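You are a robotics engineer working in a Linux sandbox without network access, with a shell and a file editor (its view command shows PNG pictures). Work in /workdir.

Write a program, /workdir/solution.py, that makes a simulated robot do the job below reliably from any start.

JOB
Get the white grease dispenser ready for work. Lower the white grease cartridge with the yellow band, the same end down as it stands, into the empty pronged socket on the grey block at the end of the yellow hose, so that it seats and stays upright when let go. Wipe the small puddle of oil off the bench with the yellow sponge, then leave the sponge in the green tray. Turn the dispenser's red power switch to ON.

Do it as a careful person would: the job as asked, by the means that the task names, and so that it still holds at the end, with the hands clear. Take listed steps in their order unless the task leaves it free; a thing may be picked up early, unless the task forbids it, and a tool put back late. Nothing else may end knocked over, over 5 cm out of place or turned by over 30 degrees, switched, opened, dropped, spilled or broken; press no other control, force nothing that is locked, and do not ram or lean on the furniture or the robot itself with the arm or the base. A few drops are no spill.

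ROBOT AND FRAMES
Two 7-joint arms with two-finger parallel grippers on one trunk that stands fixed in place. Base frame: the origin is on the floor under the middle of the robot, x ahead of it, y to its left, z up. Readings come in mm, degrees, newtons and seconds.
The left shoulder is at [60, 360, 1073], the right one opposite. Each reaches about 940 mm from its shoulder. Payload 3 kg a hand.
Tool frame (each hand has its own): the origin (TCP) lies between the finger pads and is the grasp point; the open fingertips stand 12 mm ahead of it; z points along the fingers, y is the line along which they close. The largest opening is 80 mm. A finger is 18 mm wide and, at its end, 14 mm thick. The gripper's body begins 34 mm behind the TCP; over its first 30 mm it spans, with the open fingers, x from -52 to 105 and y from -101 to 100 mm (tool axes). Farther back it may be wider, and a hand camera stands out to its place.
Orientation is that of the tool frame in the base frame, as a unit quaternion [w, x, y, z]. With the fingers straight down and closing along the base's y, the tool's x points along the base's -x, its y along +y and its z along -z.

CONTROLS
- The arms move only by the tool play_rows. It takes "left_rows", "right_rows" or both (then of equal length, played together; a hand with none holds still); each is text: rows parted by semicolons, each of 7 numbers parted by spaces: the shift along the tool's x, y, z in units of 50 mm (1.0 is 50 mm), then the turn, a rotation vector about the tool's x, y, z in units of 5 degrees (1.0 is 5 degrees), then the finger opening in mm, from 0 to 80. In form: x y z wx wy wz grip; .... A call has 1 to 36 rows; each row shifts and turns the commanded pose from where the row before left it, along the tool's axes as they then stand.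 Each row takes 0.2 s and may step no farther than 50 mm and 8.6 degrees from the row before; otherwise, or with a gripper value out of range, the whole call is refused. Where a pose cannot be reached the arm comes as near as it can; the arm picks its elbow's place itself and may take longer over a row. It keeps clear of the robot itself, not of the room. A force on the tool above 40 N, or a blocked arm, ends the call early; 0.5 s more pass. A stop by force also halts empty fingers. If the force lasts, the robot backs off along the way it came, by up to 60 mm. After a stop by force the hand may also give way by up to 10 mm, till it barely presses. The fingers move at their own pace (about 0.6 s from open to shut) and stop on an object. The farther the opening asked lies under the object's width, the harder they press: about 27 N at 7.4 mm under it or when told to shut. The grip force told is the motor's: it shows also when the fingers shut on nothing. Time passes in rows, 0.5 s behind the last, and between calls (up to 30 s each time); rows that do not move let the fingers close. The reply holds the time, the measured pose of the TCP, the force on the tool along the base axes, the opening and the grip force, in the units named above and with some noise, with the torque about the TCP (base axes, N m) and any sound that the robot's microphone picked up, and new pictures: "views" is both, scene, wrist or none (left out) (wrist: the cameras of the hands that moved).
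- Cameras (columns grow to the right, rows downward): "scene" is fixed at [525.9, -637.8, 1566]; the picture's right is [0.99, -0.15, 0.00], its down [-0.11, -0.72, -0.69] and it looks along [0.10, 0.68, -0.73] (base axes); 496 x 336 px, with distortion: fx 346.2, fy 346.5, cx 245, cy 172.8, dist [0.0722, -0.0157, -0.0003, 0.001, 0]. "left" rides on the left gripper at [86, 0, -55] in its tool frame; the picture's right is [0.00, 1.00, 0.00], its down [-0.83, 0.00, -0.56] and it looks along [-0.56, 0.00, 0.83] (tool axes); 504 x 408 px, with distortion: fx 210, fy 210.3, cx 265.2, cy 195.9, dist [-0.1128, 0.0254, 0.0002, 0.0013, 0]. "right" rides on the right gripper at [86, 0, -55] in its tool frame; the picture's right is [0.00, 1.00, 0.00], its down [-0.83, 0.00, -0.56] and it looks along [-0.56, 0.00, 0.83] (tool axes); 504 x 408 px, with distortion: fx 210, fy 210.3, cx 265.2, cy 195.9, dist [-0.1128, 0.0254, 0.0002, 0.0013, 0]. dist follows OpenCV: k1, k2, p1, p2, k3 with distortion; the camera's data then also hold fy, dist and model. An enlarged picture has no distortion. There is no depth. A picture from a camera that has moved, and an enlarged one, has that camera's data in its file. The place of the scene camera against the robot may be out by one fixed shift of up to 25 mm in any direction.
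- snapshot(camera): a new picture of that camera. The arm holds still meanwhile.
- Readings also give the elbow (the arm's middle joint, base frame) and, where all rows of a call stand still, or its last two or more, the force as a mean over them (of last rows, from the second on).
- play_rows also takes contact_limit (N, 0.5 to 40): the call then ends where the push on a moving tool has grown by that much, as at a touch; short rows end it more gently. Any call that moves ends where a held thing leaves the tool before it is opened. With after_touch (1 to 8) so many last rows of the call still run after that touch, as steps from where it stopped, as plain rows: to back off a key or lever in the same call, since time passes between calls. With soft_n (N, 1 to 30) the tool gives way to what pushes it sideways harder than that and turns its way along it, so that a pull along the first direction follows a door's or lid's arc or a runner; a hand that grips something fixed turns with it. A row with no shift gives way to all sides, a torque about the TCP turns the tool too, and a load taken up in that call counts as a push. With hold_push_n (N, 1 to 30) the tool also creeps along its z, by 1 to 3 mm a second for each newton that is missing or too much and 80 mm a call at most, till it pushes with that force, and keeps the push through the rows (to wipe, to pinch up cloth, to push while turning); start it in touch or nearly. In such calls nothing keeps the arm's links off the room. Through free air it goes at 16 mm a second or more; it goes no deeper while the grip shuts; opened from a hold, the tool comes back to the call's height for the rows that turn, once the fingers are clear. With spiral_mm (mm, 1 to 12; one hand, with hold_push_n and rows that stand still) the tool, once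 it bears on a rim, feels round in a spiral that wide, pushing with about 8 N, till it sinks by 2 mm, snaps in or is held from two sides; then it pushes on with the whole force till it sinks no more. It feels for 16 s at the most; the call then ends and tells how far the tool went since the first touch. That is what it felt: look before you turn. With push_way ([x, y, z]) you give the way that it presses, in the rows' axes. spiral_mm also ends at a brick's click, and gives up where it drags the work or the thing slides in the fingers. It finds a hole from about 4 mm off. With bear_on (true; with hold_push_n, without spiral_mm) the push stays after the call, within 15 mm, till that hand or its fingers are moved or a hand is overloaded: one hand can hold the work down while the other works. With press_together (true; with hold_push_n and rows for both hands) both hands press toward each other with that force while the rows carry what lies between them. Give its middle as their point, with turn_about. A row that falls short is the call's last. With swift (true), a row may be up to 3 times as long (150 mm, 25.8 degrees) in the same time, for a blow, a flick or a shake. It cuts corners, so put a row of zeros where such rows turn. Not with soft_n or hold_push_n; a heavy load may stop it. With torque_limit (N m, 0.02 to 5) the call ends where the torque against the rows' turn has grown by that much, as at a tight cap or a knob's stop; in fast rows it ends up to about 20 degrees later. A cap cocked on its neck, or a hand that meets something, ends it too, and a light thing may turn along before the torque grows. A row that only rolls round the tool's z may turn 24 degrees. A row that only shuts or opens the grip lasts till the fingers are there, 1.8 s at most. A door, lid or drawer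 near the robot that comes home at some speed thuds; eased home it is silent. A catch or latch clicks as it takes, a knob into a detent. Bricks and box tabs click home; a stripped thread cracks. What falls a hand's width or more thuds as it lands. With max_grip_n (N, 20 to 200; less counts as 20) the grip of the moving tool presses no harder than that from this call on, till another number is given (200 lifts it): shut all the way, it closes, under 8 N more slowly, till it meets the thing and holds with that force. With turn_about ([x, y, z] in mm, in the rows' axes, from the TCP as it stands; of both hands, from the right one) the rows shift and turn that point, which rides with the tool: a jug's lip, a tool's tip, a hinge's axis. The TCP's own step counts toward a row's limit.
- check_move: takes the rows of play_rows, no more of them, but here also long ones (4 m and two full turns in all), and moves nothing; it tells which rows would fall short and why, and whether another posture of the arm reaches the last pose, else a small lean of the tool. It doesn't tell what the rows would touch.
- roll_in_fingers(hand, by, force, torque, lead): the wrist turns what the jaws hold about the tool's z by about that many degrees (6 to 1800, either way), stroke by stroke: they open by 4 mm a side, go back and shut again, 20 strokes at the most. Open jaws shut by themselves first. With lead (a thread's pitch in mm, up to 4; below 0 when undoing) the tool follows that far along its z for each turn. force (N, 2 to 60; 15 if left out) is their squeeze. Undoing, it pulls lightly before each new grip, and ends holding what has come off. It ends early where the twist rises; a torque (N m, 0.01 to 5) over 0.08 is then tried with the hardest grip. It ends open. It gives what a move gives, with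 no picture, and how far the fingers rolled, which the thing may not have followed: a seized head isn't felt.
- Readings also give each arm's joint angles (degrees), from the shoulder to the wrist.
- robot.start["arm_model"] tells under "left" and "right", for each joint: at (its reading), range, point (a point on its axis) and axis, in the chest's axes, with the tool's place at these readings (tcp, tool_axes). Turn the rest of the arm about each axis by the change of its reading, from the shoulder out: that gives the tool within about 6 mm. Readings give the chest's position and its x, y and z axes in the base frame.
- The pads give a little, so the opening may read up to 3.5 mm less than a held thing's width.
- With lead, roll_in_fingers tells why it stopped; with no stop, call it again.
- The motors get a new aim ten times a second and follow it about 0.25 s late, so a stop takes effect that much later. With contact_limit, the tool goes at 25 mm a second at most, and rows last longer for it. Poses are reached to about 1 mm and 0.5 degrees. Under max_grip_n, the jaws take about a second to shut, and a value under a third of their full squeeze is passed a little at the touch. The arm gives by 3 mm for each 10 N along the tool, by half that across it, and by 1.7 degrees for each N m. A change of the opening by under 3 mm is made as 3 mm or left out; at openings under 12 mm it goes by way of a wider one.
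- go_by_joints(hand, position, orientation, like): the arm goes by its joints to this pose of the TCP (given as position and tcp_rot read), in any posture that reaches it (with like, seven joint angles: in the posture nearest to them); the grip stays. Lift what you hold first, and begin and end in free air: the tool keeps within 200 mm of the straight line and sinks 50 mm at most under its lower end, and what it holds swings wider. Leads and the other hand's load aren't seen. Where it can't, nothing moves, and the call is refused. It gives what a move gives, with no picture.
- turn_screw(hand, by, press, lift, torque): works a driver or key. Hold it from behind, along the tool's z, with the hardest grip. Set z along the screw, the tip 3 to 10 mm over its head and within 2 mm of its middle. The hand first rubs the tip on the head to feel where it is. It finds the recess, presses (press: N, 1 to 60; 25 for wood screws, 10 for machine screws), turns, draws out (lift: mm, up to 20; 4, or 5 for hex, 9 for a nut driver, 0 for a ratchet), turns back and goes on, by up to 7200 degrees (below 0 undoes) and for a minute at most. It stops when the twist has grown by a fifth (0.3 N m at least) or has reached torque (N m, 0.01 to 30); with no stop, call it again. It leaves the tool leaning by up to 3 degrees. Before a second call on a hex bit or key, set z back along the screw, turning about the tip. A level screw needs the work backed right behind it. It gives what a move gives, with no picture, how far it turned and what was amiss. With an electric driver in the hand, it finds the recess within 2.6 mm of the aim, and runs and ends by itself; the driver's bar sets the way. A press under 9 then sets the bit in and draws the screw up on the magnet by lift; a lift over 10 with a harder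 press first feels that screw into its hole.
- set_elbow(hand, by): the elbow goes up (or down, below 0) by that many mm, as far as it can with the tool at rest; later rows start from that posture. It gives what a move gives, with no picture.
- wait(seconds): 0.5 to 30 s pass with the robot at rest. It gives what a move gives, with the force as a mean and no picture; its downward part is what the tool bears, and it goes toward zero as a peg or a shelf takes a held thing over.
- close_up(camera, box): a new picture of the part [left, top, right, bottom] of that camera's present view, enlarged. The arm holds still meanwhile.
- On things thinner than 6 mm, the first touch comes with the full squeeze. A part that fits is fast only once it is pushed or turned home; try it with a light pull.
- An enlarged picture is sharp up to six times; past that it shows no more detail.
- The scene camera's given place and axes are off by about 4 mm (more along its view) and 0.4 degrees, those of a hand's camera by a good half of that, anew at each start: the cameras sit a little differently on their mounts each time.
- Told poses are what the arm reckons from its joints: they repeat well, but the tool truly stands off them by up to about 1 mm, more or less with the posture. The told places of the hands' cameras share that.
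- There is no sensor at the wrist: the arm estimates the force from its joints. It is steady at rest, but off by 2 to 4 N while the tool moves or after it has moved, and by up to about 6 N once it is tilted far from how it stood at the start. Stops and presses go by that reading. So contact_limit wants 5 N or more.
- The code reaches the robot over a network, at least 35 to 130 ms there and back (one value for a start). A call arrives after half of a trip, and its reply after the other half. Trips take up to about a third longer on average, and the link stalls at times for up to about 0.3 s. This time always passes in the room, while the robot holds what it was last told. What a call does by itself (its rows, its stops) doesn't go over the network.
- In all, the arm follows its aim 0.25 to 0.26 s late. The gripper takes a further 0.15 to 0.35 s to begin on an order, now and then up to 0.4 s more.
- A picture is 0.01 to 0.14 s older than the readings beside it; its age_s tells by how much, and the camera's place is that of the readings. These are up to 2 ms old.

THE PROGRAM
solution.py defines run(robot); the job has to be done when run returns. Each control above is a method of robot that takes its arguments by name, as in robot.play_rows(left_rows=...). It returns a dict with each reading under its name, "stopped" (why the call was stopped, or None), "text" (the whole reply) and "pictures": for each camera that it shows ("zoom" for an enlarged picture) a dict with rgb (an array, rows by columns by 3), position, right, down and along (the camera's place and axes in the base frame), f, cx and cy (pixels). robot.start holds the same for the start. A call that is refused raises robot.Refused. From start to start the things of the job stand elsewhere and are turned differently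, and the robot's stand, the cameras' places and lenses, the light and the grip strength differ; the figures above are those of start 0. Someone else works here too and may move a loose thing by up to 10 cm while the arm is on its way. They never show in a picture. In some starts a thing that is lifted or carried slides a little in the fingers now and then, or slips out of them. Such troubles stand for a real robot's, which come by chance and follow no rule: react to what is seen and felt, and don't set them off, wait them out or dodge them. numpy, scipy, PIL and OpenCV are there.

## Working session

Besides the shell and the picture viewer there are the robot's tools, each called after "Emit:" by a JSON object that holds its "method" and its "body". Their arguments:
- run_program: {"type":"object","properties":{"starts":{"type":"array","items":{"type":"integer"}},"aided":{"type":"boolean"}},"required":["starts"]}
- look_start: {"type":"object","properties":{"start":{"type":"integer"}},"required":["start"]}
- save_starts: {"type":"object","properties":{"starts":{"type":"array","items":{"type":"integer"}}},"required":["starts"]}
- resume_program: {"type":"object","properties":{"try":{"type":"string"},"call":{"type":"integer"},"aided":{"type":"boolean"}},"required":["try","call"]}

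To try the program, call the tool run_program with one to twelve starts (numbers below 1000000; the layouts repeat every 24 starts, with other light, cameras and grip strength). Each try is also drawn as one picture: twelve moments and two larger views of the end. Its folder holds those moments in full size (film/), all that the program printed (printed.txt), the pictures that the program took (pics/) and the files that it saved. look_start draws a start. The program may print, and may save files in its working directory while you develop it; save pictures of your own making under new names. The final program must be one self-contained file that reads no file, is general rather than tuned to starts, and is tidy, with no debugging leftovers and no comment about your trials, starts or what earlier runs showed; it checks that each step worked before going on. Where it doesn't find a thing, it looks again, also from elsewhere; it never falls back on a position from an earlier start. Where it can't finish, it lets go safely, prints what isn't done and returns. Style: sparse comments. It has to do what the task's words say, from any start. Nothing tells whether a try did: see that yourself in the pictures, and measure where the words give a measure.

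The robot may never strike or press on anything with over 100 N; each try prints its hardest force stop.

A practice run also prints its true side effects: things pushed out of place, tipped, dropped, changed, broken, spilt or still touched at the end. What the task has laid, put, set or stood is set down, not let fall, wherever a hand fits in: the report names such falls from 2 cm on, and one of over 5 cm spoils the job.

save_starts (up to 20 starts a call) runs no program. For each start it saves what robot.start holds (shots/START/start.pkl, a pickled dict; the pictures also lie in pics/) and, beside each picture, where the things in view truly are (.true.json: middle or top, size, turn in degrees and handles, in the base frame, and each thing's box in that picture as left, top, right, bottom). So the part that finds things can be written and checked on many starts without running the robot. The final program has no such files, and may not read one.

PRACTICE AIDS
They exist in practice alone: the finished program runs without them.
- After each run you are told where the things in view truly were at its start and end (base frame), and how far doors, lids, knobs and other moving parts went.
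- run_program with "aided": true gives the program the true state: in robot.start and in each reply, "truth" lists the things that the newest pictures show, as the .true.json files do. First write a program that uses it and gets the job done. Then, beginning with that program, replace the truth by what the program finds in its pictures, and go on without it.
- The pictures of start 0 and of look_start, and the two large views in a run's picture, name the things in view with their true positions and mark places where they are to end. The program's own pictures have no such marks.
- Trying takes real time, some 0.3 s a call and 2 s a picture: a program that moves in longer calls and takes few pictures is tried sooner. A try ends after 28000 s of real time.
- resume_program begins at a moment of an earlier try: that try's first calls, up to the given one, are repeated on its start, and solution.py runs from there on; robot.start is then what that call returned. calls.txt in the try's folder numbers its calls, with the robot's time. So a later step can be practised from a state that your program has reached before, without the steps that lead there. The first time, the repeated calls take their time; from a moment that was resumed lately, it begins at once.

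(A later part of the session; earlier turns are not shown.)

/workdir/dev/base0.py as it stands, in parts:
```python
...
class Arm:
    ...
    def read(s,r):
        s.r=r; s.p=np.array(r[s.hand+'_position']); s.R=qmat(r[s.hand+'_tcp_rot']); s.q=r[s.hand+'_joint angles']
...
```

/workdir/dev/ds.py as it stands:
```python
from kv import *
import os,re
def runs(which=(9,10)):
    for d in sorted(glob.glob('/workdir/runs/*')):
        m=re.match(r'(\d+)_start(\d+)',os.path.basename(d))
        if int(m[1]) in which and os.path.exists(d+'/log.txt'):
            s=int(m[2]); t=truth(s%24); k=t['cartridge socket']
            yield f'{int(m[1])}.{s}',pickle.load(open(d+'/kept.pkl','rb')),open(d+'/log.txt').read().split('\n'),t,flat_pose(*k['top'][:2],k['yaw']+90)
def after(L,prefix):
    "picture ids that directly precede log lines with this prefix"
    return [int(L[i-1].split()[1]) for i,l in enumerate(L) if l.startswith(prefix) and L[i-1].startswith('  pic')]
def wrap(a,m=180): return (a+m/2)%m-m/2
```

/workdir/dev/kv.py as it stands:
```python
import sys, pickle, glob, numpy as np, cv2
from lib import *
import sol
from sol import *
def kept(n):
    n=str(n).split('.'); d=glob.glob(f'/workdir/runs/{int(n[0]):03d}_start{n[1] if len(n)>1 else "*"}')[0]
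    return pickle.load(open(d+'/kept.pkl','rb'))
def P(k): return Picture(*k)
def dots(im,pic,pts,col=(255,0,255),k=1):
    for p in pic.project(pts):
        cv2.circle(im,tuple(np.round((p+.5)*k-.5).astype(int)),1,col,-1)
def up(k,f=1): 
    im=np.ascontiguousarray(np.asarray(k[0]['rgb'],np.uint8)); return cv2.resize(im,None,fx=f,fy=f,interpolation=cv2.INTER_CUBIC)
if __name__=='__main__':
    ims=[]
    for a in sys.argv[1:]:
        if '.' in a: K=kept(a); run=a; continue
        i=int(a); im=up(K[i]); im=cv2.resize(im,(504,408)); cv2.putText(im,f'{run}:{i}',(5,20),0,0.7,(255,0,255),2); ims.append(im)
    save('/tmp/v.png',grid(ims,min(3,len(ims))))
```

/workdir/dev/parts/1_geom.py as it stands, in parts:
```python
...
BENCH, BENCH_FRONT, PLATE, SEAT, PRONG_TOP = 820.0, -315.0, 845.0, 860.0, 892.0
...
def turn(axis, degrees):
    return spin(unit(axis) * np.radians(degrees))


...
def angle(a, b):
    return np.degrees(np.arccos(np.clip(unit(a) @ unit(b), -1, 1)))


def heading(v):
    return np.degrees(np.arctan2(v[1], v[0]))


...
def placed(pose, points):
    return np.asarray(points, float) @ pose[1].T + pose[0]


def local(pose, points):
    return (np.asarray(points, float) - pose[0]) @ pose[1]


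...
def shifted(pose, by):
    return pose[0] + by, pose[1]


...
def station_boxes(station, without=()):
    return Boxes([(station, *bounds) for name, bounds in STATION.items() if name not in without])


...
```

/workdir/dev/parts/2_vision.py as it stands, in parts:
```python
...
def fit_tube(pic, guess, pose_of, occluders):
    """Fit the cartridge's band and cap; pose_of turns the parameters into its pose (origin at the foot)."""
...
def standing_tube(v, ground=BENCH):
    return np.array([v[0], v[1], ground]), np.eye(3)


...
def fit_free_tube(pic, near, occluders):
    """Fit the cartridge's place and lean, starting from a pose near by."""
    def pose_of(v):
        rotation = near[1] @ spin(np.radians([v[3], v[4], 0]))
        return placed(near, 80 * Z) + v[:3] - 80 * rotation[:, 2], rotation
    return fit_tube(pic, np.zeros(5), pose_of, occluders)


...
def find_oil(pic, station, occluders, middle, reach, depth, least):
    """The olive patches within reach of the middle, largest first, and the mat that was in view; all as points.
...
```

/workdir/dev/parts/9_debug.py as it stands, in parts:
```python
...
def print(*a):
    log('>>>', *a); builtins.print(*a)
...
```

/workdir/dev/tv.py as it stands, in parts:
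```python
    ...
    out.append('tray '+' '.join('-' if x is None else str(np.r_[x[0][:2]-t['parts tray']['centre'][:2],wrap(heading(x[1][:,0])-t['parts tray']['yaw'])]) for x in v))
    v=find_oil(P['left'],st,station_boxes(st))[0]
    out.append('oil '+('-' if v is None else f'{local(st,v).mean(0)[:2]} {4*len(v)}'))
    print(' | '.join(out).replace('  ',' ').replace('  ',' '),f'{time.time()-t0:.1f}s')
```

View /workdir/start0/pics/000_scene.png

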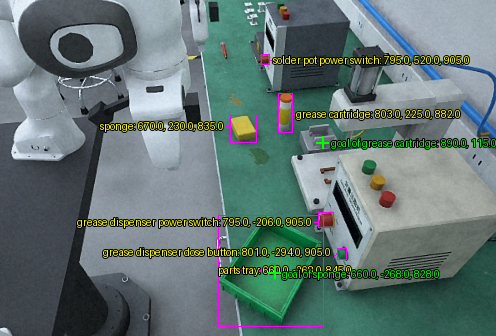

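```bash
cd /workdir/dev; python3 - <<'E'
import re
s=open('tv.py').read()
s=s.replace("""    v=find_oil(P['left'],st,station_boxes(st))[0]
    out.append('oil '+('-' if v is None else f'{local(st,v).mean(0)[:2]} {4*len(v)}'))""","""    v=find_oil(P['left'],st,station_boxes(st),placed(st,(-200,20,BENCH)),220,0.09,300)[0]
    out.append('oil '+' '.join(f'{local(st,x).mean(0)[:2]} {2.25*len(x):.0f}' for x in v))""")
open('tv.py','w').write(s)
E
nproc; (python3 tv.py 0 12 > /tmp/a.txt & python3 tv.py 12 24 > /tmp/b.txt & python3 tv.py 24 40 > /tmp/c.txt; wait); cat /tmp/a.txt /tmp/b.txt /tmp/c.txt | cut -c1-330
```

```text
2
0 st [-0.3 -1. ] 0.0 0.90 0.3s | tube [0.7 0.5] [-1.1 -0.5] [-15. 25.8] | sp [1.2 0.6 3.1] [ 4.1 -1.7 11.7] [-16.5 29.9 -4.7] | tray - [ 2. 0.5 -0.5] [-15.7 8.7 0.8] | oil [-188.2 -2.7] 2882 1.3s
1 st [-1.3 0. ] 0.1 0.94 0.3s | tube - - [15.6 7.5] | sp [-0.6 -1.2 0.3] - [16.7 3.9 2.2] | tray [ 2.3 -5.1 -1.9] [ 4.3 -1. -0.5] [24.6 5.9 0.2] | oil [-185.7 -7. ] 2675 1.2s
2 st [-1.5 -2.3] 0.3 0.92 0.3s | tube [0. 0.4] [ 0.5 -0.5] - | sp [-1.3 -1. 1.9] [ 0.9 1.2 -1.4] [ 8.4 -5. 0.2] | tray [-3.5 -3.1 0.5] [ 0.2 -0.5 0.1] - | oil [-189.1 -2.8] 2968 1.5s
3 st [1.5 1.9] 0.2 0.91 0.4s | tube [2.6 2.9] - [24.6 51.7] | sp [ 0.6 3.4 -1.7] [3.9 2.4 1. ] [26.4 50.6 -7. ] | tray - [1.5 0.2 0.1] [22.7 27.7 -0.1] | oil [-188.6 -4.1] 2905 2.5s
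4 st [-0.5 -0.3] 0.1 0.91 0.4s | tube [ 1.6 -0.1] [2.1 5.1] [10.8 -2.8] | sp [ 2.2 -1. -0.6] [1.1 3. 0.1] [ 9.8 -3.4 -0.8] | tray [ 0.4 -2.7 -2.3] [-1.6 0.8 0.1] [31.2 0.8 12.7] | oil [-188.2 -5.2] 2880 2.2s
5 st [ 0.5 -3.5] 0.2 0.92 0.2s | tube [-0.1 -3. ] [4.7 3.3] [42.2 15.2] | sp [-0.2 -2.5 -1. ] [ 2.6 -1.5 -1. ] [36.3 10.5 -2.3] | tray [-1.2 -1. -0.3] [ 1.8 -1.8 -0.8] [32.2 2.3 -0.5] | oil [-188.4 -4.3] 2884 1.3s
6 st [ 3. -0.1] -0.1 0.91 0.2s | tube [5.5 1.1] [4.2 4.5] [14.9 18.7] | sp [3.6 0.9 1.1] [ 4.7 5. -1. ] [14.8 19.9 -3. ] | tray [ 2.9 3.2 -0.3] [1.1 1.9 0.1] [16.7 17.6 -1.4] | oil [-188.3 -3.7] 2830 1.2s
7 st [-1.4 -2.1] 0.1 0.89 0.4s | tube [ 0.5 -1.6] - [-15.2 14.6] | sp [-1.4 -1.8 3.5] [ 0.3 3.1 -5.1] [-13.8 15.5 0.4] | tray [-1. -1.2 -0.2] [ 0.4 -0.4 0.3] - | oil [-188.7 -4.2] 3006 1.7s
8 st [0.1 3. ] 0.3 0.90 0.3s | tube [ 4.5 -3.4] [4.8 8.8] [-3.2 8.9] | sp [-0.4 -3.7 -0.4] [1. 9. 1.9] [-3.2 12.6 -0.5] | tray [-5. -5.6 75. ] [ 3.1 -2.3 0.9] [-1.7 10.6 -0.1] | oil [-187.6 -12.4] 2950 2.6s
9 st [-2.7 -2.9] 0.3 0.90 0.4s | tube [-3.2 0.8] [-0.8 0.9] [-0.8 0.2] | sp [-3.7 0.1 3.5] [ 1. 2.7 -0.3] [-1.6 5.2 -2. ] | tray [-0.7 1.7 0.3] [-1.4 0.9 0.9] [-4. -7.8 0.3] | oil [-189.2 -0.1] 2925 1.5s
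10 st [-1.1 -1.4] -0.1 0.93 0.4s | tube [ 1.9 -0.4] - [3.4 1.4] | sp [-0.7 -1.1 -0.8] [1.1 8.5 2.1] [ 3.9 5. -3.2] | tray - [ 0.7 -2.3 -1. ] [ 2.7 -8.7 0.3] | oil [-188.4 -5.7] 3002 2.5s
11 st [-1.3 -0.8] -0.0 0.90 0.4s | tube [ 1.7 -0.3] [-1.7 2.2] [27.5 31.1] | sp [ 1.2 -0.5 4.8] [ 0.2 5.2 -0.8] [26.3 29.8 -2.7] | tray [33.1 18.2 88.4] [-5. 0.7 -0.6] [22.1 7.1 -1. ] | oil [-187.5 -4. ] 2963 2.4s
12 st [-1.5 -2.2] 0.4 0.90 0.3s | tube [-3.2 0.2] [5.1 2.2] [-10.8 10. ] | sp [-3.6 0.3 -1.1] [ 2.8 0.8 -4.6] [-9.4 7.9 -1.3] | tray [-1.4 2.2 0.9] [ 0.8 -2.3 -0.8] - | oil [-190. -1.4] 2878 2.3s
13 st [-0.4 -0.6] 0.2 0.89 0.3s | tube [ 1.6 -3.1] [-4.3 -3.7] [12.1 3.5] | sp [ 0.1 -3.2 2.9] [-1.3 2.8 -2.2] [12.3 2.9 1. ] | tray [ 3.1 -5.4 -0.1] [0.2 0.5 0.3] [12.5 6.2 -0.4] | oil [-187.7 -7.7] 3064 1.9s
14 st [ 0.9 -1.9] 0.2 0.95 0.3s | tube [-0.1 -6.9] - [-20.9 3.2] | sp [ 1.2 -2. -0.5] - [-21. -1.2 0.1] | tray [-1. -0.4 -1.3] [0.2 3.6 0.6] [-14. -5.8 -0.1] | oil [-189. -4.8] 2756 1.3s
15 st [-2.4 -4.8] -0.3 0.89 0.4s | tube [2.1 2.2] [-2. -3.1] [ 7.9 -4.3] | sp [0.4 1.7 1.9] [-0.5 0.7 -2. ] - | tray [ -3. 6.6 -73.3] [-4.8 -2.7 -0.1] [16. -3.2 -2.1] | oil [-187.3 0.8] 2963 1.8s
16 st [1.8 0.6] 0.0 0.89 0.3s | tube [ 6.5 -0.9] [ 9.7 11.3] [ 3.2 16. ] | sp [ 4.6 -1.8 0.2] - [ 4.5 13. 0.1] | tray [ 7.1 -6.7 -0.9] [ 0.8 1.5 -0.1] - | oil [-186.8 -7.7] 2984 2.3s
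17 st [-2.2 -2.7] 0.0 0.92 0.4s | tube [-1.2 -1.6] - [ 2.6 -21.2] | sp [-1.8 -1.2 -1.2] [-10.1 -7.8 78.3] [ 3.2 -19.9 0.1] | tray [18.6 -4.3 80.1] [-0.2 -3.4 0.1] [ 2.7 -35.3 -1.6] | oil [-188.2 -3.3] 3020 2.4s
18 st [-1.8 -0.8] 0.1 0.91 0.3s | tube [0.3 2.9] - [ 0.7 13.8] | sp [-1.6 2.2 -0.3] [ 0.7 0.8 -0.9] [ 3.2 10.5 1.2] | tray [-3.1 3.7 -1.7] [ 0.2 -2.2 -0.4] [ 4. 19.9 -0.9] | oil [-189.5 -1.1] 3056 1.7s
19 st [0.1 0.1] 0.1 0.91 0.3s | tube [1.8 0.3] - [ -6. -16.4] | sp [-0.8 -1.4 0.8] [ 2.5 3.3 -3.4] [ -4.3 -12.4 -1.8] | tray [ 0.7 -2.7 -0.3] [ 1.7 -1.2 -0.2] [ -4.8 -20.2 1. ] | oil [-188.6 -6.8] 2992 1.4s
20 st [-3.2 3.7] 0.0 0.94 0.2s | tube [-1.4 0.7] - [-6.9 -0.3] | sp [ 3. -0.1 -2.4] - [-7.2 -7.8 -2.1] | tray [-4.5 1.4 0.3] [-2.5 0.6 -0.9] [-12.6 4.4 -5. ] | oil [-189.7 -7.4] 2871 1.1s
21 st [-0.6 -1.2] -0.0 0.91 0.4s | tube [ 1.6 -3.8] [-5.3 2.4] [14.3 10.5] | sp [-0.4 -2.1 1. ] [-1.2 2.6 6.2] [13.7 11.8 -0.2] | tray [ 1.8 -1.9 -1.1] [-0.1 2.9 -0.1] [14.6 5.6 0.2] | oil [-188.5 -6.5] 3024 1.8s
22 st [-0.2 3.1] -0.1 0.92 0.4s | tube [2.4 0.7] - [-10.1 14.9] | sp [ 4.1 0.9 -1. ] [-2.9 4.3 -3.9] [-10.2 15.4 -1. ] | tray [0.8 3.9 1.3] [-3.9 1.2 0.3] [-13.1 6.5 -1.1] | oil [-187.5 -7.3] 2855 1.6s
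23 st [ 0.4 -3.5] 0.2 0.92 0.4s | tube [ 1.5 -1.4] [ 2.5 -0.5] [13.7 31.3] | sp [-0.4 -1.8 -0.6] [ 5.7 2. -0.9] [14.2 31. -4.2] | tray [ 1.7 -3.3 2.2] [ 0.4 -1.9 -0.4] [12. 22.8 2.7] | oil [-187.5 -3.7] 2853 2.2s
24 st [-1.8 4.1] 0.4 0.92 0.4s | tube [-1.3 3.3] - - | sp [-3. 2.9 0.2] - [ 8.1 10.8 0.3] | tray - [1.7 0.9 1.1] [12.6 5.6 0.9] | oil [-188.4 -5.1] 2916 2.0s
25 st [ 2. -4.3] -0.0 0.91 0.3s | tube - - [-0.7 14.5] | sp [ 4.7 -4.6 -2.2] - [-0.3 11.3 -5.1] | tray - [ -1.4 -10.1 0.9] [ 5.9 11.3 0.1] | oil [-174. 15.3] 432 1.5s
26 st [-3. 2.3] 0.3 0.91 0.4s | tube - [-0.6 0.2] [ 13.6 -26.7] | sp [-5.3 -2.2 5.6] [ 1.6 1.6 -1. ] - | tray - [0.4 1. 1.1] [ 8.2 -27.2 0.3] | oil [-198.4 -3.3] 1472 1.3s
27 st [-0.1 -0.8] 0.4 0.89 0.4s | tube [1.2 0.6] - [-8.6 20.3] | sp [0.1 0.1 4.5] - [-5.3 25.7 -3.3] | tray - [ 0.4 2.6 -1. ] [-11.4 21.5 -0.9] | oil [-189.2 -2.6] 2905 1.1s
28 st [-2. 2.] 0.5 0.90 0.3s | tube [-1.1 1.9] - [-2.7 16. ] | sp [-0.9 0.4 -0. ] - [-3.2 15.8 -0.4] | tray [ 2.3 -3.4 -1.1] [-2.3 0.7 -0.6] [-0.8 14.8 -0.2] | oil [-188.9 -5.2] 3006 1.1s
29 st [-3. 9.] 0.1 0.88 0.4s | tube - [-2.6 9.7] [31.3 -8.3] | sp [-1.8 10.5 5.7] - - | tray - [-3.5 3.7 0.2] [ 35.1 -16.8 -8.7] | oil [-186.5 -7. ] 1798 1.1s
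30 st [-2.6 0.6] 0.3 0.90 0.4s | tube [-3.4 -0.6] - [ 7.7 -7. ] | sp [ 0.3 -0.7 0.8] [135.2 221.3 -16.5]L [ 8.2 -10.3 -1. ] | tray [-2.2 1.5 0.2] [-3.1 0.7 0.1] [ 9.2 -12.7 0. ] | oil [-190.2 -3. ] 2898 1.8s
31 st [-1. -6.9] 0.3 0.90 0.4s | tube [ 1.5 -2.3] [0.8 1.8] [3. 4.8] | sp [-0.9 -5.3 -1.2] [ 1.6 2.2 -1.1] [ 3.3 6.7 -1.6] | tray [ -3.9 -13.5 -0.9] [-0.8 -4.1 -0.2] [-0.3 -4.1 -1.2] | oil [-186.9 -5.4] 3038 1.9s
32 st [-3.4 -2.6] -0.1 0.91 0.4s | tube [-1.2 -0.3] [-3.2 -1.5] [-12. -8.1] | sp [-0.7 0.5 -1.6] [-0.9 0.1 -1.6] [-13.9 -6.4 0.1] | tray [-7. 0.1 -0.9] [-0.9 -2.2 0.4] [-11.1 -9.8 0.1] | oil [-190.1 -1.6] 2900 2.0s
33 st [2.2 0.2] 0.0 0.91 0.3s | tube [ 1.5 -0.5] - [ 8. -11.7] | sp [ 3.3 -0.6 -1.2] - [ 5.1 -13.2 -0.5] | tray - [ 3.9 -0.1 1.2] [ 8.1 -12.7 1.8] | oil [-187.6 -5.6] 2693 3.3s
34 st [ 0.1 -2.4] 0.5 0.93 0.3s | tube [-0.4 0.2] - [ 3.2 19.7] | sp [ 1.5 -1.3 -0.7] [ 3.3 2. -0.4] [ 3. 17.5 -0.1] | tray [ 1.1 -0.6 -0.1] [ 2.8 -6.1 -0.6] [ 5.6 15.1 1.1] | oil [-188.5 -1.8] 2740 1.4s
35 st [-0.1 -6.2] 0.5 0.92 0.3s | tube [-2.6 -3.7] - [ 6.3 -16.3] | sp [-2.7 -4.2 3.8] - [ 19.8 10.6 -15.4]L | tray [-5.2 -8.3 -0.2] [ 3.1 -2.6 -0.6] [ 11.2 -16.3 1.7] | oil [-192.1 -2. ] 3026 1.5s
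36 st [-1.1 -0.2] 0.0 0.88 0.2s | tube [-2.1 -1.1] [10.4 12.4] [-10.8 5.3] | sp [-0.1 -1.2 0. ] [ 9.2 10.2 2.9] [-11.7 2.9 -0.2] | tray [-3. 6.5 0.6] [-0.6 -0.7 -1.7] [-9.9 -6.7 1.1] | oil [-190.7 -4.2] 3015 1.2s
37 st [-1.2 1.1] 0.8 0.90 0.4s | tube [4.7 4.7] [-2.1 7.5] [4.9 5. ] | sp [-1.5 2.7 -0.2] [-2.2 5.6 -0. ] [ 2.5 10.1 -0.9] | tray [ 12.4 -13.7 78.8] [ 2.1 0.8 -0. ] [ 4.7 -6.8 -0.5] | oil [-185.9 -3.8] 2882 1.3s
38 st [-0.4 -2.9] -0.2 0.95 0.1s | tube [-1.4 0.6] - [-25. 8.2] | sp [-2.8 -2.2 -0.4] - [-26.3 8.1 -1.1] | tray [-3.4 -1.5 -0.7] [-0.4 2. 0.3] [-19. 0.4 -0.7] | oil [-185.6 -6.5] 2470 0.8s
39 st [-1.5 -0.2] 0.0 0.91 0.2s | tube [1. 1.6] [-4.8 -1.3] [8.5 8.2] | sp [-0.9 1.8 -0.7] [-2.4 2.2 -1.7] [8.6 8.7 0.4] | tray [-23.4 25.2 -87.6] [-0.2 -0.6 0.5] [11.5 1.1 -0.4] | oil [-188.4 -3.3] 2970 1.3s
```

```bash
cd /workdir/dev; cat parts/1_geom.py parts/2_vision.py > sol.py; cat > t7.py <<'E'
from ds import *
np.set_printoptions(precision=1,suppress=True,linewidth=190)
A=[];B=[]
for name,K,L,t,st in runs():
    ids=after(L,'closing in')[:2]
    true=standing_tube(t['grease cartridge']['centre']); out=name
    for i in ids:
        pic=P(K[i]); near=shifted(true,np.r_[np.random.randn(2)*3,0]); occ=station_boxes(st)
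        a,sa=fit_tube(pic,near[0][:2],standing_tube,occ); b,sb=fit_free_tube(pic,near,occ)
        R=K[i][1][1]; F=turn(Z,heading(R[:,2]-R[:,0]))
        ea=(placed(a,100*Z)-placed(true,100*Z))@F; eb=(placed(b,100*Z)-placed(true,100*Z))@F
        A.append(ea);B.append(eb)
        out+=f' | {ea[:2]} {sa:.2f} {eb} {angle(b[1][:,2],Z):.1f} {sb:.2f}'
    print(out)
print(np.mean(A,0),np.std(A,0),np.mean(B,0),np.std(B,0))
E
python3 t7.py; cut -c1-200 ../runs/010_start9/log.txt | grep -v '  pic' | head -75
```

```text
9.1 | [ 1.6 -1.6] 1.00 [-7.2 -1.6  4.9] 2.7 0.96 | [ 1.3 -1.5] 0.89 [-3.6 -1.4  3.1] 1.3 0.94
9.2 | [-0.6  0.5] 0.81 [-1.4  0.4 -1.4] 0.2 0.96 | [0.8 0.3] 0.89 [-0.9  0.2 -1.3] 0.3 0.90
9.3 | [2.8 2.9] 0.87 [-1.6  2.6  2.7] 0.5 0.89 | [3.3 1.9] 0.83 [-0.7  1.7  2.8] 0.3 0.96
9.4 | [1.2 0. ] 0.98 [-0.8 -0.   1.2] 0.6 0.98 | [1.2 0.1] 0.96 [-0.2  0.1  0.8] 0.3 0.96
9.5 | [ 0.1 -1.8] 1.00 [ 1.6 -1.8 -1. ] 0.2 1.00 | [ 0.3 -1.3] 0.87 [ 1.6 -1.2 -0.8] 0.2 0.94
9.6 | [7.4 0.4] 0.94 [1.9 0.2 2.6] 1.7 0.87 | [6.9 0.3] 0.81 [3.  0.1 2.1] 1.0 0.91
9.7 | [ 3.9 -0.5] 1.00 [-1.3 -0.4  3. ] 0.7 1.00 | [ 3.7 -0.7] 0.94 [ 0.9 -0.9  2.5] 0.4 0.98
9.8 | [-1.7 -1.5] 1.00 [-3.4 -1.5  1.2] 0.1 1.00 | [-2.1 -1.4] 1.00 [-4.  -1.4  1.4] 0.1 0.94
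10.10 | [-0.1 -0.3] 1.00 [-3.5 -0.5  2. ] 1.1 0.98 | [ 0.5 -0.1] 0.98 [-2.6 -0.3  1.9] 0.8 0.93
10.11 | [2.9 1. ] 1.00 [2.8 0.9 0.1] 0.3 1.00 | [2.4 1. ] 0.96 [2.3 0.9 0.1] 0.1 0.91
10.12 | [-3.9  1.5] 0.93 [ 0.1  1.7 -2.7] 0.5 0.95 | [-3.1  1.2] 0.76 [-0.4  1.3 -2.1] 0.2 0.95
10.13 | [ 0.9 -1.2] 1.00 [-2.2 -1.1  1.7] 1.0 0.98 | [ 0.8 -0.6] 0.98 [-0.5 -0.3  0.8] 0.3 0.98
10.14 | [3.3 0.6] 1.00 [ 5.   0.5 -1.5] 0.3 1.00 | [3.5 0.6] 1.00 [ 6.7  0.5 -2.4] 0.6 1.00
10.15 | [2.9 1.9] 0.98 [1.  1.7 1.2] 0.4 0.98 | [3.2 1.9] 0.96 [1.1 1.7 1.3] 0.5 0.96
10.16 | [ 7.5 -0.1] 0.83 [-0.1 -0.2  3.8] 0.1 0.98 | [7.7 0. ] 0.83 [ 0.3 -0.   3.9] 0.2 0.91
10.17 | [ 0.8 -1. ] 1.00 [ 2.6 -1.  -1. ] 0.5 1.00 | [ 2.1 -0.7] 0.98 [ 2.5 -0.7 -0.1] 0.3 0.98
10.18 | [0.4 2.1] 1.00 [0.2 1.9 0.2] 0.7 1.00 | [0.3 1.9] 0.98 [-0.4  1.6  0.8] 0.6 1.00
10.20 | [-3.5  1.6] 0.97 [-1.5  1.4 -1.6] 0.6 0.98 | [-2.5  1.6] 0.79 [-1.3  1.4 -1.4] 0.7 0.91
10.21 | [ 2.5 -1.1] 1.00 [ 1.6 -1.2  0.6] 0.1 1.00 | [ 1.7 -0.9] 0.96 [ 1.4 -0.9  0.5] 0.1 0.96
10.9 | [-4.5  0.8] 0.86 [-2.2  0.6 -2. ] 0.7 0.96 | [-4.2  0.4] 0.81 [-1.6  0.4 -2.4] 0.5 0.98
[1.3 0.2 0. ] [3.  1.2 0. ] [-0.1  0.1  0.6] [2.5 1.1 1.9]
station [887.04  61.95   0.  ] 0.3
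right play 8 {} at [ 399.3 -410.5 1162.8] err [-0.84 -0.42 -0.3 ] w 80.1 F [2.2, 2.0, 1.0] t 2.9  
left play 12 {} at [829.   73.2 971.5] err [-0.29 -0.71  0.66] w 80.1 F [-0.2, 1.8, 3.7] t 5.9  
socket [886.36  67.09   0.  ] 1.48 88
left play 7 {} at [ 763.6  273.8 1076.5] err [ 0.74 -0.81 -0.83] w 80.1 F [-0.9, 2.2, 2.2] t 9.0  
found cartridge [859.31 263.   820.  ] [-25.03 196.18 820.  ] 0.0 [0. 0. 1.]
plan left grasp az 10.0 pitch 50.0 drop az -30.0 [886.36  67.09 860.  ]
left play 5 {} at [808.  256.2 987.8] err [-0.67  2.13  0.52] w 80.1 F [-2.7, -0.5, 0.9] t 11.7  
closing in [857.9  261.66 820.  ] [-1.41 -1.34  0.  ] 0.9
left play 4 {} at [832.7 256.8 956. ] err [ 0.12 -0.4  -0.64] w 60.1 F [-2.6, 0.8, 3.3] t 13.5  
closing in [858.53 261.48 820.  ] [-0.78 -1.52  0.  ] 0.8
left play 4 {} at [858.  261.3 926. ] err [-0.53 -0.18  0.  ] w 60.1 F [0.2, 0.9, 3.5] t 15.8  
left fingers 0 35.6
left play 9 {} at [ 858.1  259.9 1023.5] err [ 0.1 -1.4  0.4] w 35.6 F [-2.4, -1.9, -1.6] t 20.1  
in hand [-2.57 -0.2   6.32] grip [ 1.53 -0.58  4.49] [-0.04 -0.01  1.  ] 0.88
left play 9 {} at [ 885.1   69.1 1025.9] err [-0.29  0.72 -0.6 ] w 35.6 F [1.9, 1.8, 1.5] t 22.7  
in hand [-0.76 -0.46  0.22] grip [ 0.54 -1.24  4.89] [-0.   -0.01  1.  ] 0.83
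left play 2 {} at [ 884.8   68.8 1014.2] err [-0.02 -0.68  0.  ] w 35.6 F [0.1, 1.7, 1.8] t 24.1  
left play 13 {'contact_limit': 6.0} at [884.9  70.  966.3] err [0.08 0.52 3.1 ] w 35.6 F [-2.0, 1.3, 6.7] t 27.4  
left fingers 60 59.8
left play 8 {} at [ 848.1   91.6 1019.4] err [-0.19 -0.14 -2.36] w 59.8 F [1.0, -1.2, 1.8] t 31.0  
in socket [ -2.2    0.8  856.46] [ 0. -0.  1.] 0.98
left play 6 {} at [ 646.   102.9 1035.1] err [-0.75  0.58 -0.73] w 59.8 F [0.0, 1.1, 3.0] t 33.1  
oil [-211.  -40.  820.] [-161.   28.  820.]
left play 12 {} at [ 400.   408.9 1165.6] err [ 0.14 -1.02  2.5 ] w 59.8 F [-0.9, -0.1, 0.2] t 36.9  
left play 1 {} at [ 399.8  409.8 1162.7] err [-0.06 -0.12 -0.4 ] w 59.8 F [-1.9, -0.7, 2.8] t 37.7  
right play 9 {} at [ 633.1 -255.5 1051.1] err [ 0.34 -0.82  0.27] w 80.1 F [1.0, 1.5, 0.5] t 40.8  
found tray [ 675.18 -246.11  820.  ] [-214.41 -311.    820.  ] 46.1 [0. 0. 1.]
right play 9 {} at [ 400.1 -409.7 1162.5] err [-0.04  0.38 -0.6 ] w 80.1 F [0.5, 0.6, -0.3] t 44.2  
left play 10 {} at [ 626.2  192.5 1066.8] err [1.21 0.2  0.97] w 59.8 F [-2.9, 1.5, 2.4] t 46.8  
found sponge [666.47 180.72 835.  ] [-218.71  115.89  835.  ] 100.55 [0. 0. 1.]
left fingers 80 79.8
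left play 10 {} at [667.1 180.  933.1] err [ 0.63 -0.72  1.1 ] w 79.8 F [-0.1, 1.3, 1.0] t 50.9  
closing in [667.82 183.96 835.  ] [1.35 3.25 0.  ] 0.36
left play 4 {} at [667.6 183.8 886.8] err [-0.22 -0.16 -0.2 ] w 75.7 F [-1.3, 0.8, 2.4] t 52.5  
closing in [667.92 183.7  835.  ] [1.45 2.99 0.  ] 0.35
left play 4 {} at [667.3 184.3 842. ] err [-0.62  0.6   0.  ] w 75.7 F [0.0, 2.1, 2.5] t 54.1  
left fingers 0 15.6
left play 5 {} at [668.1 184.5 907.6] err [ 0.02  0.25 -1.4 ] w 15.3 F [-1.2, -0.8, 1.4] t 59.0  
left play 7 {} at [647.8  33.5 896.1] err [ 0.28 -0.09 -0.9 ] w 15.3 F [-1.8, 1.3, 2.5] t 61.2  
left play 3 {} at [646.4  33.5 856.8] err [-1.12 -0.09  0.8 ] w 15.3 F [0.3, 1.2, 4.2] t 62.4  
left play 6 {'contact_limit': 5} at [648.3  32.8 846. ] err [ 0.78 -0.79 10.  ] w 15.6 F [1.0, 1.5, 5.1] t 64.2 stopped in row 6 (left hand): touch asked; the commanded pose now lies on the row's line
left play 3 {'contact_limit': 5} at [648.   32.8 845.6] err [ 0.48 -0.79  9.6 ] w 15.6 F [-0.5, 1.5, 4.7] t 65.5 stopped in row 3 (left hand): touch asked; the commanded pose now lies on the row's lin
left play 17 {'hold_push_n': 6} at [652.3  31.  846.2] err [1.98 2.26 0.6 ] w 15.6 F [4.1, 2.9, 4.6] t 69.5  
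left play 19 {'hold_push_n': 6} at [647.6  33.4 846. ] err [ 0.08 -0.19 -0.2 ] w 15.6 F [3.6, 4.0, 6.4] t 73.9  
left play 4 {} at [645.6  32.3 903. ] err [-2.  -1.1 -3. ] w 15.3 F [0.6, 1.6, -0.7] t 75.3  
left play 8 {} at [733.1  45.  990.4] err [-0.57 -0.25  0.6 ] w 15.3 F [0.6, 2.8, 2.2] t 77.6  
oil left None 1.0
left play 8 {} at [647.9 -55.4 902.3] err [ 0.29 -0.02  0.3 ] w 15.3 F [0.0, 1.7, 2.4] t 80.7  
left play 4 {'contact_limit': 8} at [647.4 -55.2 857.4] err [-0.21  0.18 -0.6 ] w 15.3 F [-1.5, 0.8, 2.8] t 83.0  
left play 5 {'contact_limit': 5} at [647.9 -55.6 846.1] err [ 0.29 -0.22  8.1 ] w 15.6 F [-1.2, 2.2, 5.2] t 84.8 stopped in row 5 (left hand): touch asked; the commanded pose now lies on the row's lin
left play 3 {'contact_limit': 5} at [647.9 -55.4 844.8] err [ 0.29 -0.02  6.8 ] w 15.6 F [-2.5, 0.7, 5.8] t 86.3 stopped in row 3 (left hand): touch asked; the commanded pose now lies on the row's lin
left fingers 68 68.1
left play 6 {} at [648.  -55.  920.6] err [ 0.39  0.38 -1.4 ] w 68.1 F [-0.3, 2.1, 2.4] t 90.2  
left play 17 {} at [ 399.2  409.4 1164.2] err [-0.66 -0.52  1.1 ] w 68.1 F [-2.7, 1.6, 2.1] t 94.4  
right play 12 {} at [ 610.2  -74.8 1068.3] err [ 0.51  0.41 -0.33] w 80.1 F [1.3, 1.4, 0.3] t 97.5  
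found sponge [648.16 -58.21 835.  ] [-239.48 -122.83  835.  ] 149.11 [0. 0. 1.]
right play 9 {} at [648.8 -58.2 932.8] err [0.64 0.01 0.8 ] w 80.1 F [1.0, 2.9, -0.4] t 100.1  
closing in [648.45 -57.04 835.  ] [0.28 1.17 0.  ] 0.25
right play 4 {} at [648.  -58.1 886.6] err [-0.45 -1.06 -0.4 ] w 75.9 F [-0.7, 0.3, 1.0] t 101.7  
closing in [648.24 -57.22 835.  ] [0.07 0.99 0.  ] 0.21
right play 4 {} at [648.6 -56.2 842. ] err [0.36 1.02 0.  ] w 75.9 F [0.2, 0.8, -0.2] t 103.3  
right fingers 0 16.1
right play 5 {} at [648.3 -57.  906.9] err [-0.7 -0.6 -1.1] w 15.9 F [0.8, 0.7, -0.5] t 108.3  
right play 12 {} at [ 659.4 -248.5 1061.3] err [ 0.41  0.61 -0.66] w 15.6 F [1.6, 2.0, 1.4] t 111.6  
found tray [ 675.6  -246.26  820.  ] [-213.99 -311.15  820.  ] 46.11 [0. 0. 1.]
right play 8 {} at [ 676.2 -246.2  906.2] err [0.6  0.06 0.2 ] w 15.6 F [1.1, -0.1, 0.3] t 114.2  
right play 4 {'contact_limit': 8} at [ 675.2 -245.9  862.3] err [-0.4   0.36  0.3 ] w 15.6 F [2.1, 2.0, 2.1] t 116.5  
right play 6 {'contact_limit': 5} at [ 676.6 -246.7  849.1] err [ 1.   -0.44  7.1 ] w 15.9 F [1.1, 0.2, 1.7] t 118.5 stopped in row 6 (right hand): touch asked; the commanded pose now lies on the row'
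right play 2 {'contact_limit': 5} at [ 676.4 -246.5  847.4] err [ 0.8  -0.24  5.4 ] w 15.9 F [1.3, 0.9, 3.4] t 119.8 stopped in row 2 (right hand): touch asked; the commanded pose now lies on the row'
right fingers 68 68.4
right play 6 {} at [ 675.2 -246.2  925.6] err [-0.4   0.06 -0.4 ] w 68.4 F [-0.3, 1.4, -0.6] t 123.0  
right play 4 {} at [ 633.3 -255.4 1055.8] err [ 0.02 -1.32 -0.03] w 68.4 F [0.0, 0.0, 1.2] t 124.5  
yellow in tray 5913.92 [53.02 52.85]
right play 6 {} at [ 744.1 -255.9  963.8] err [-0.54 -0.51  0.79] w 68.4 F [-0.6, -0.1, 0.4] t 126.5  
```

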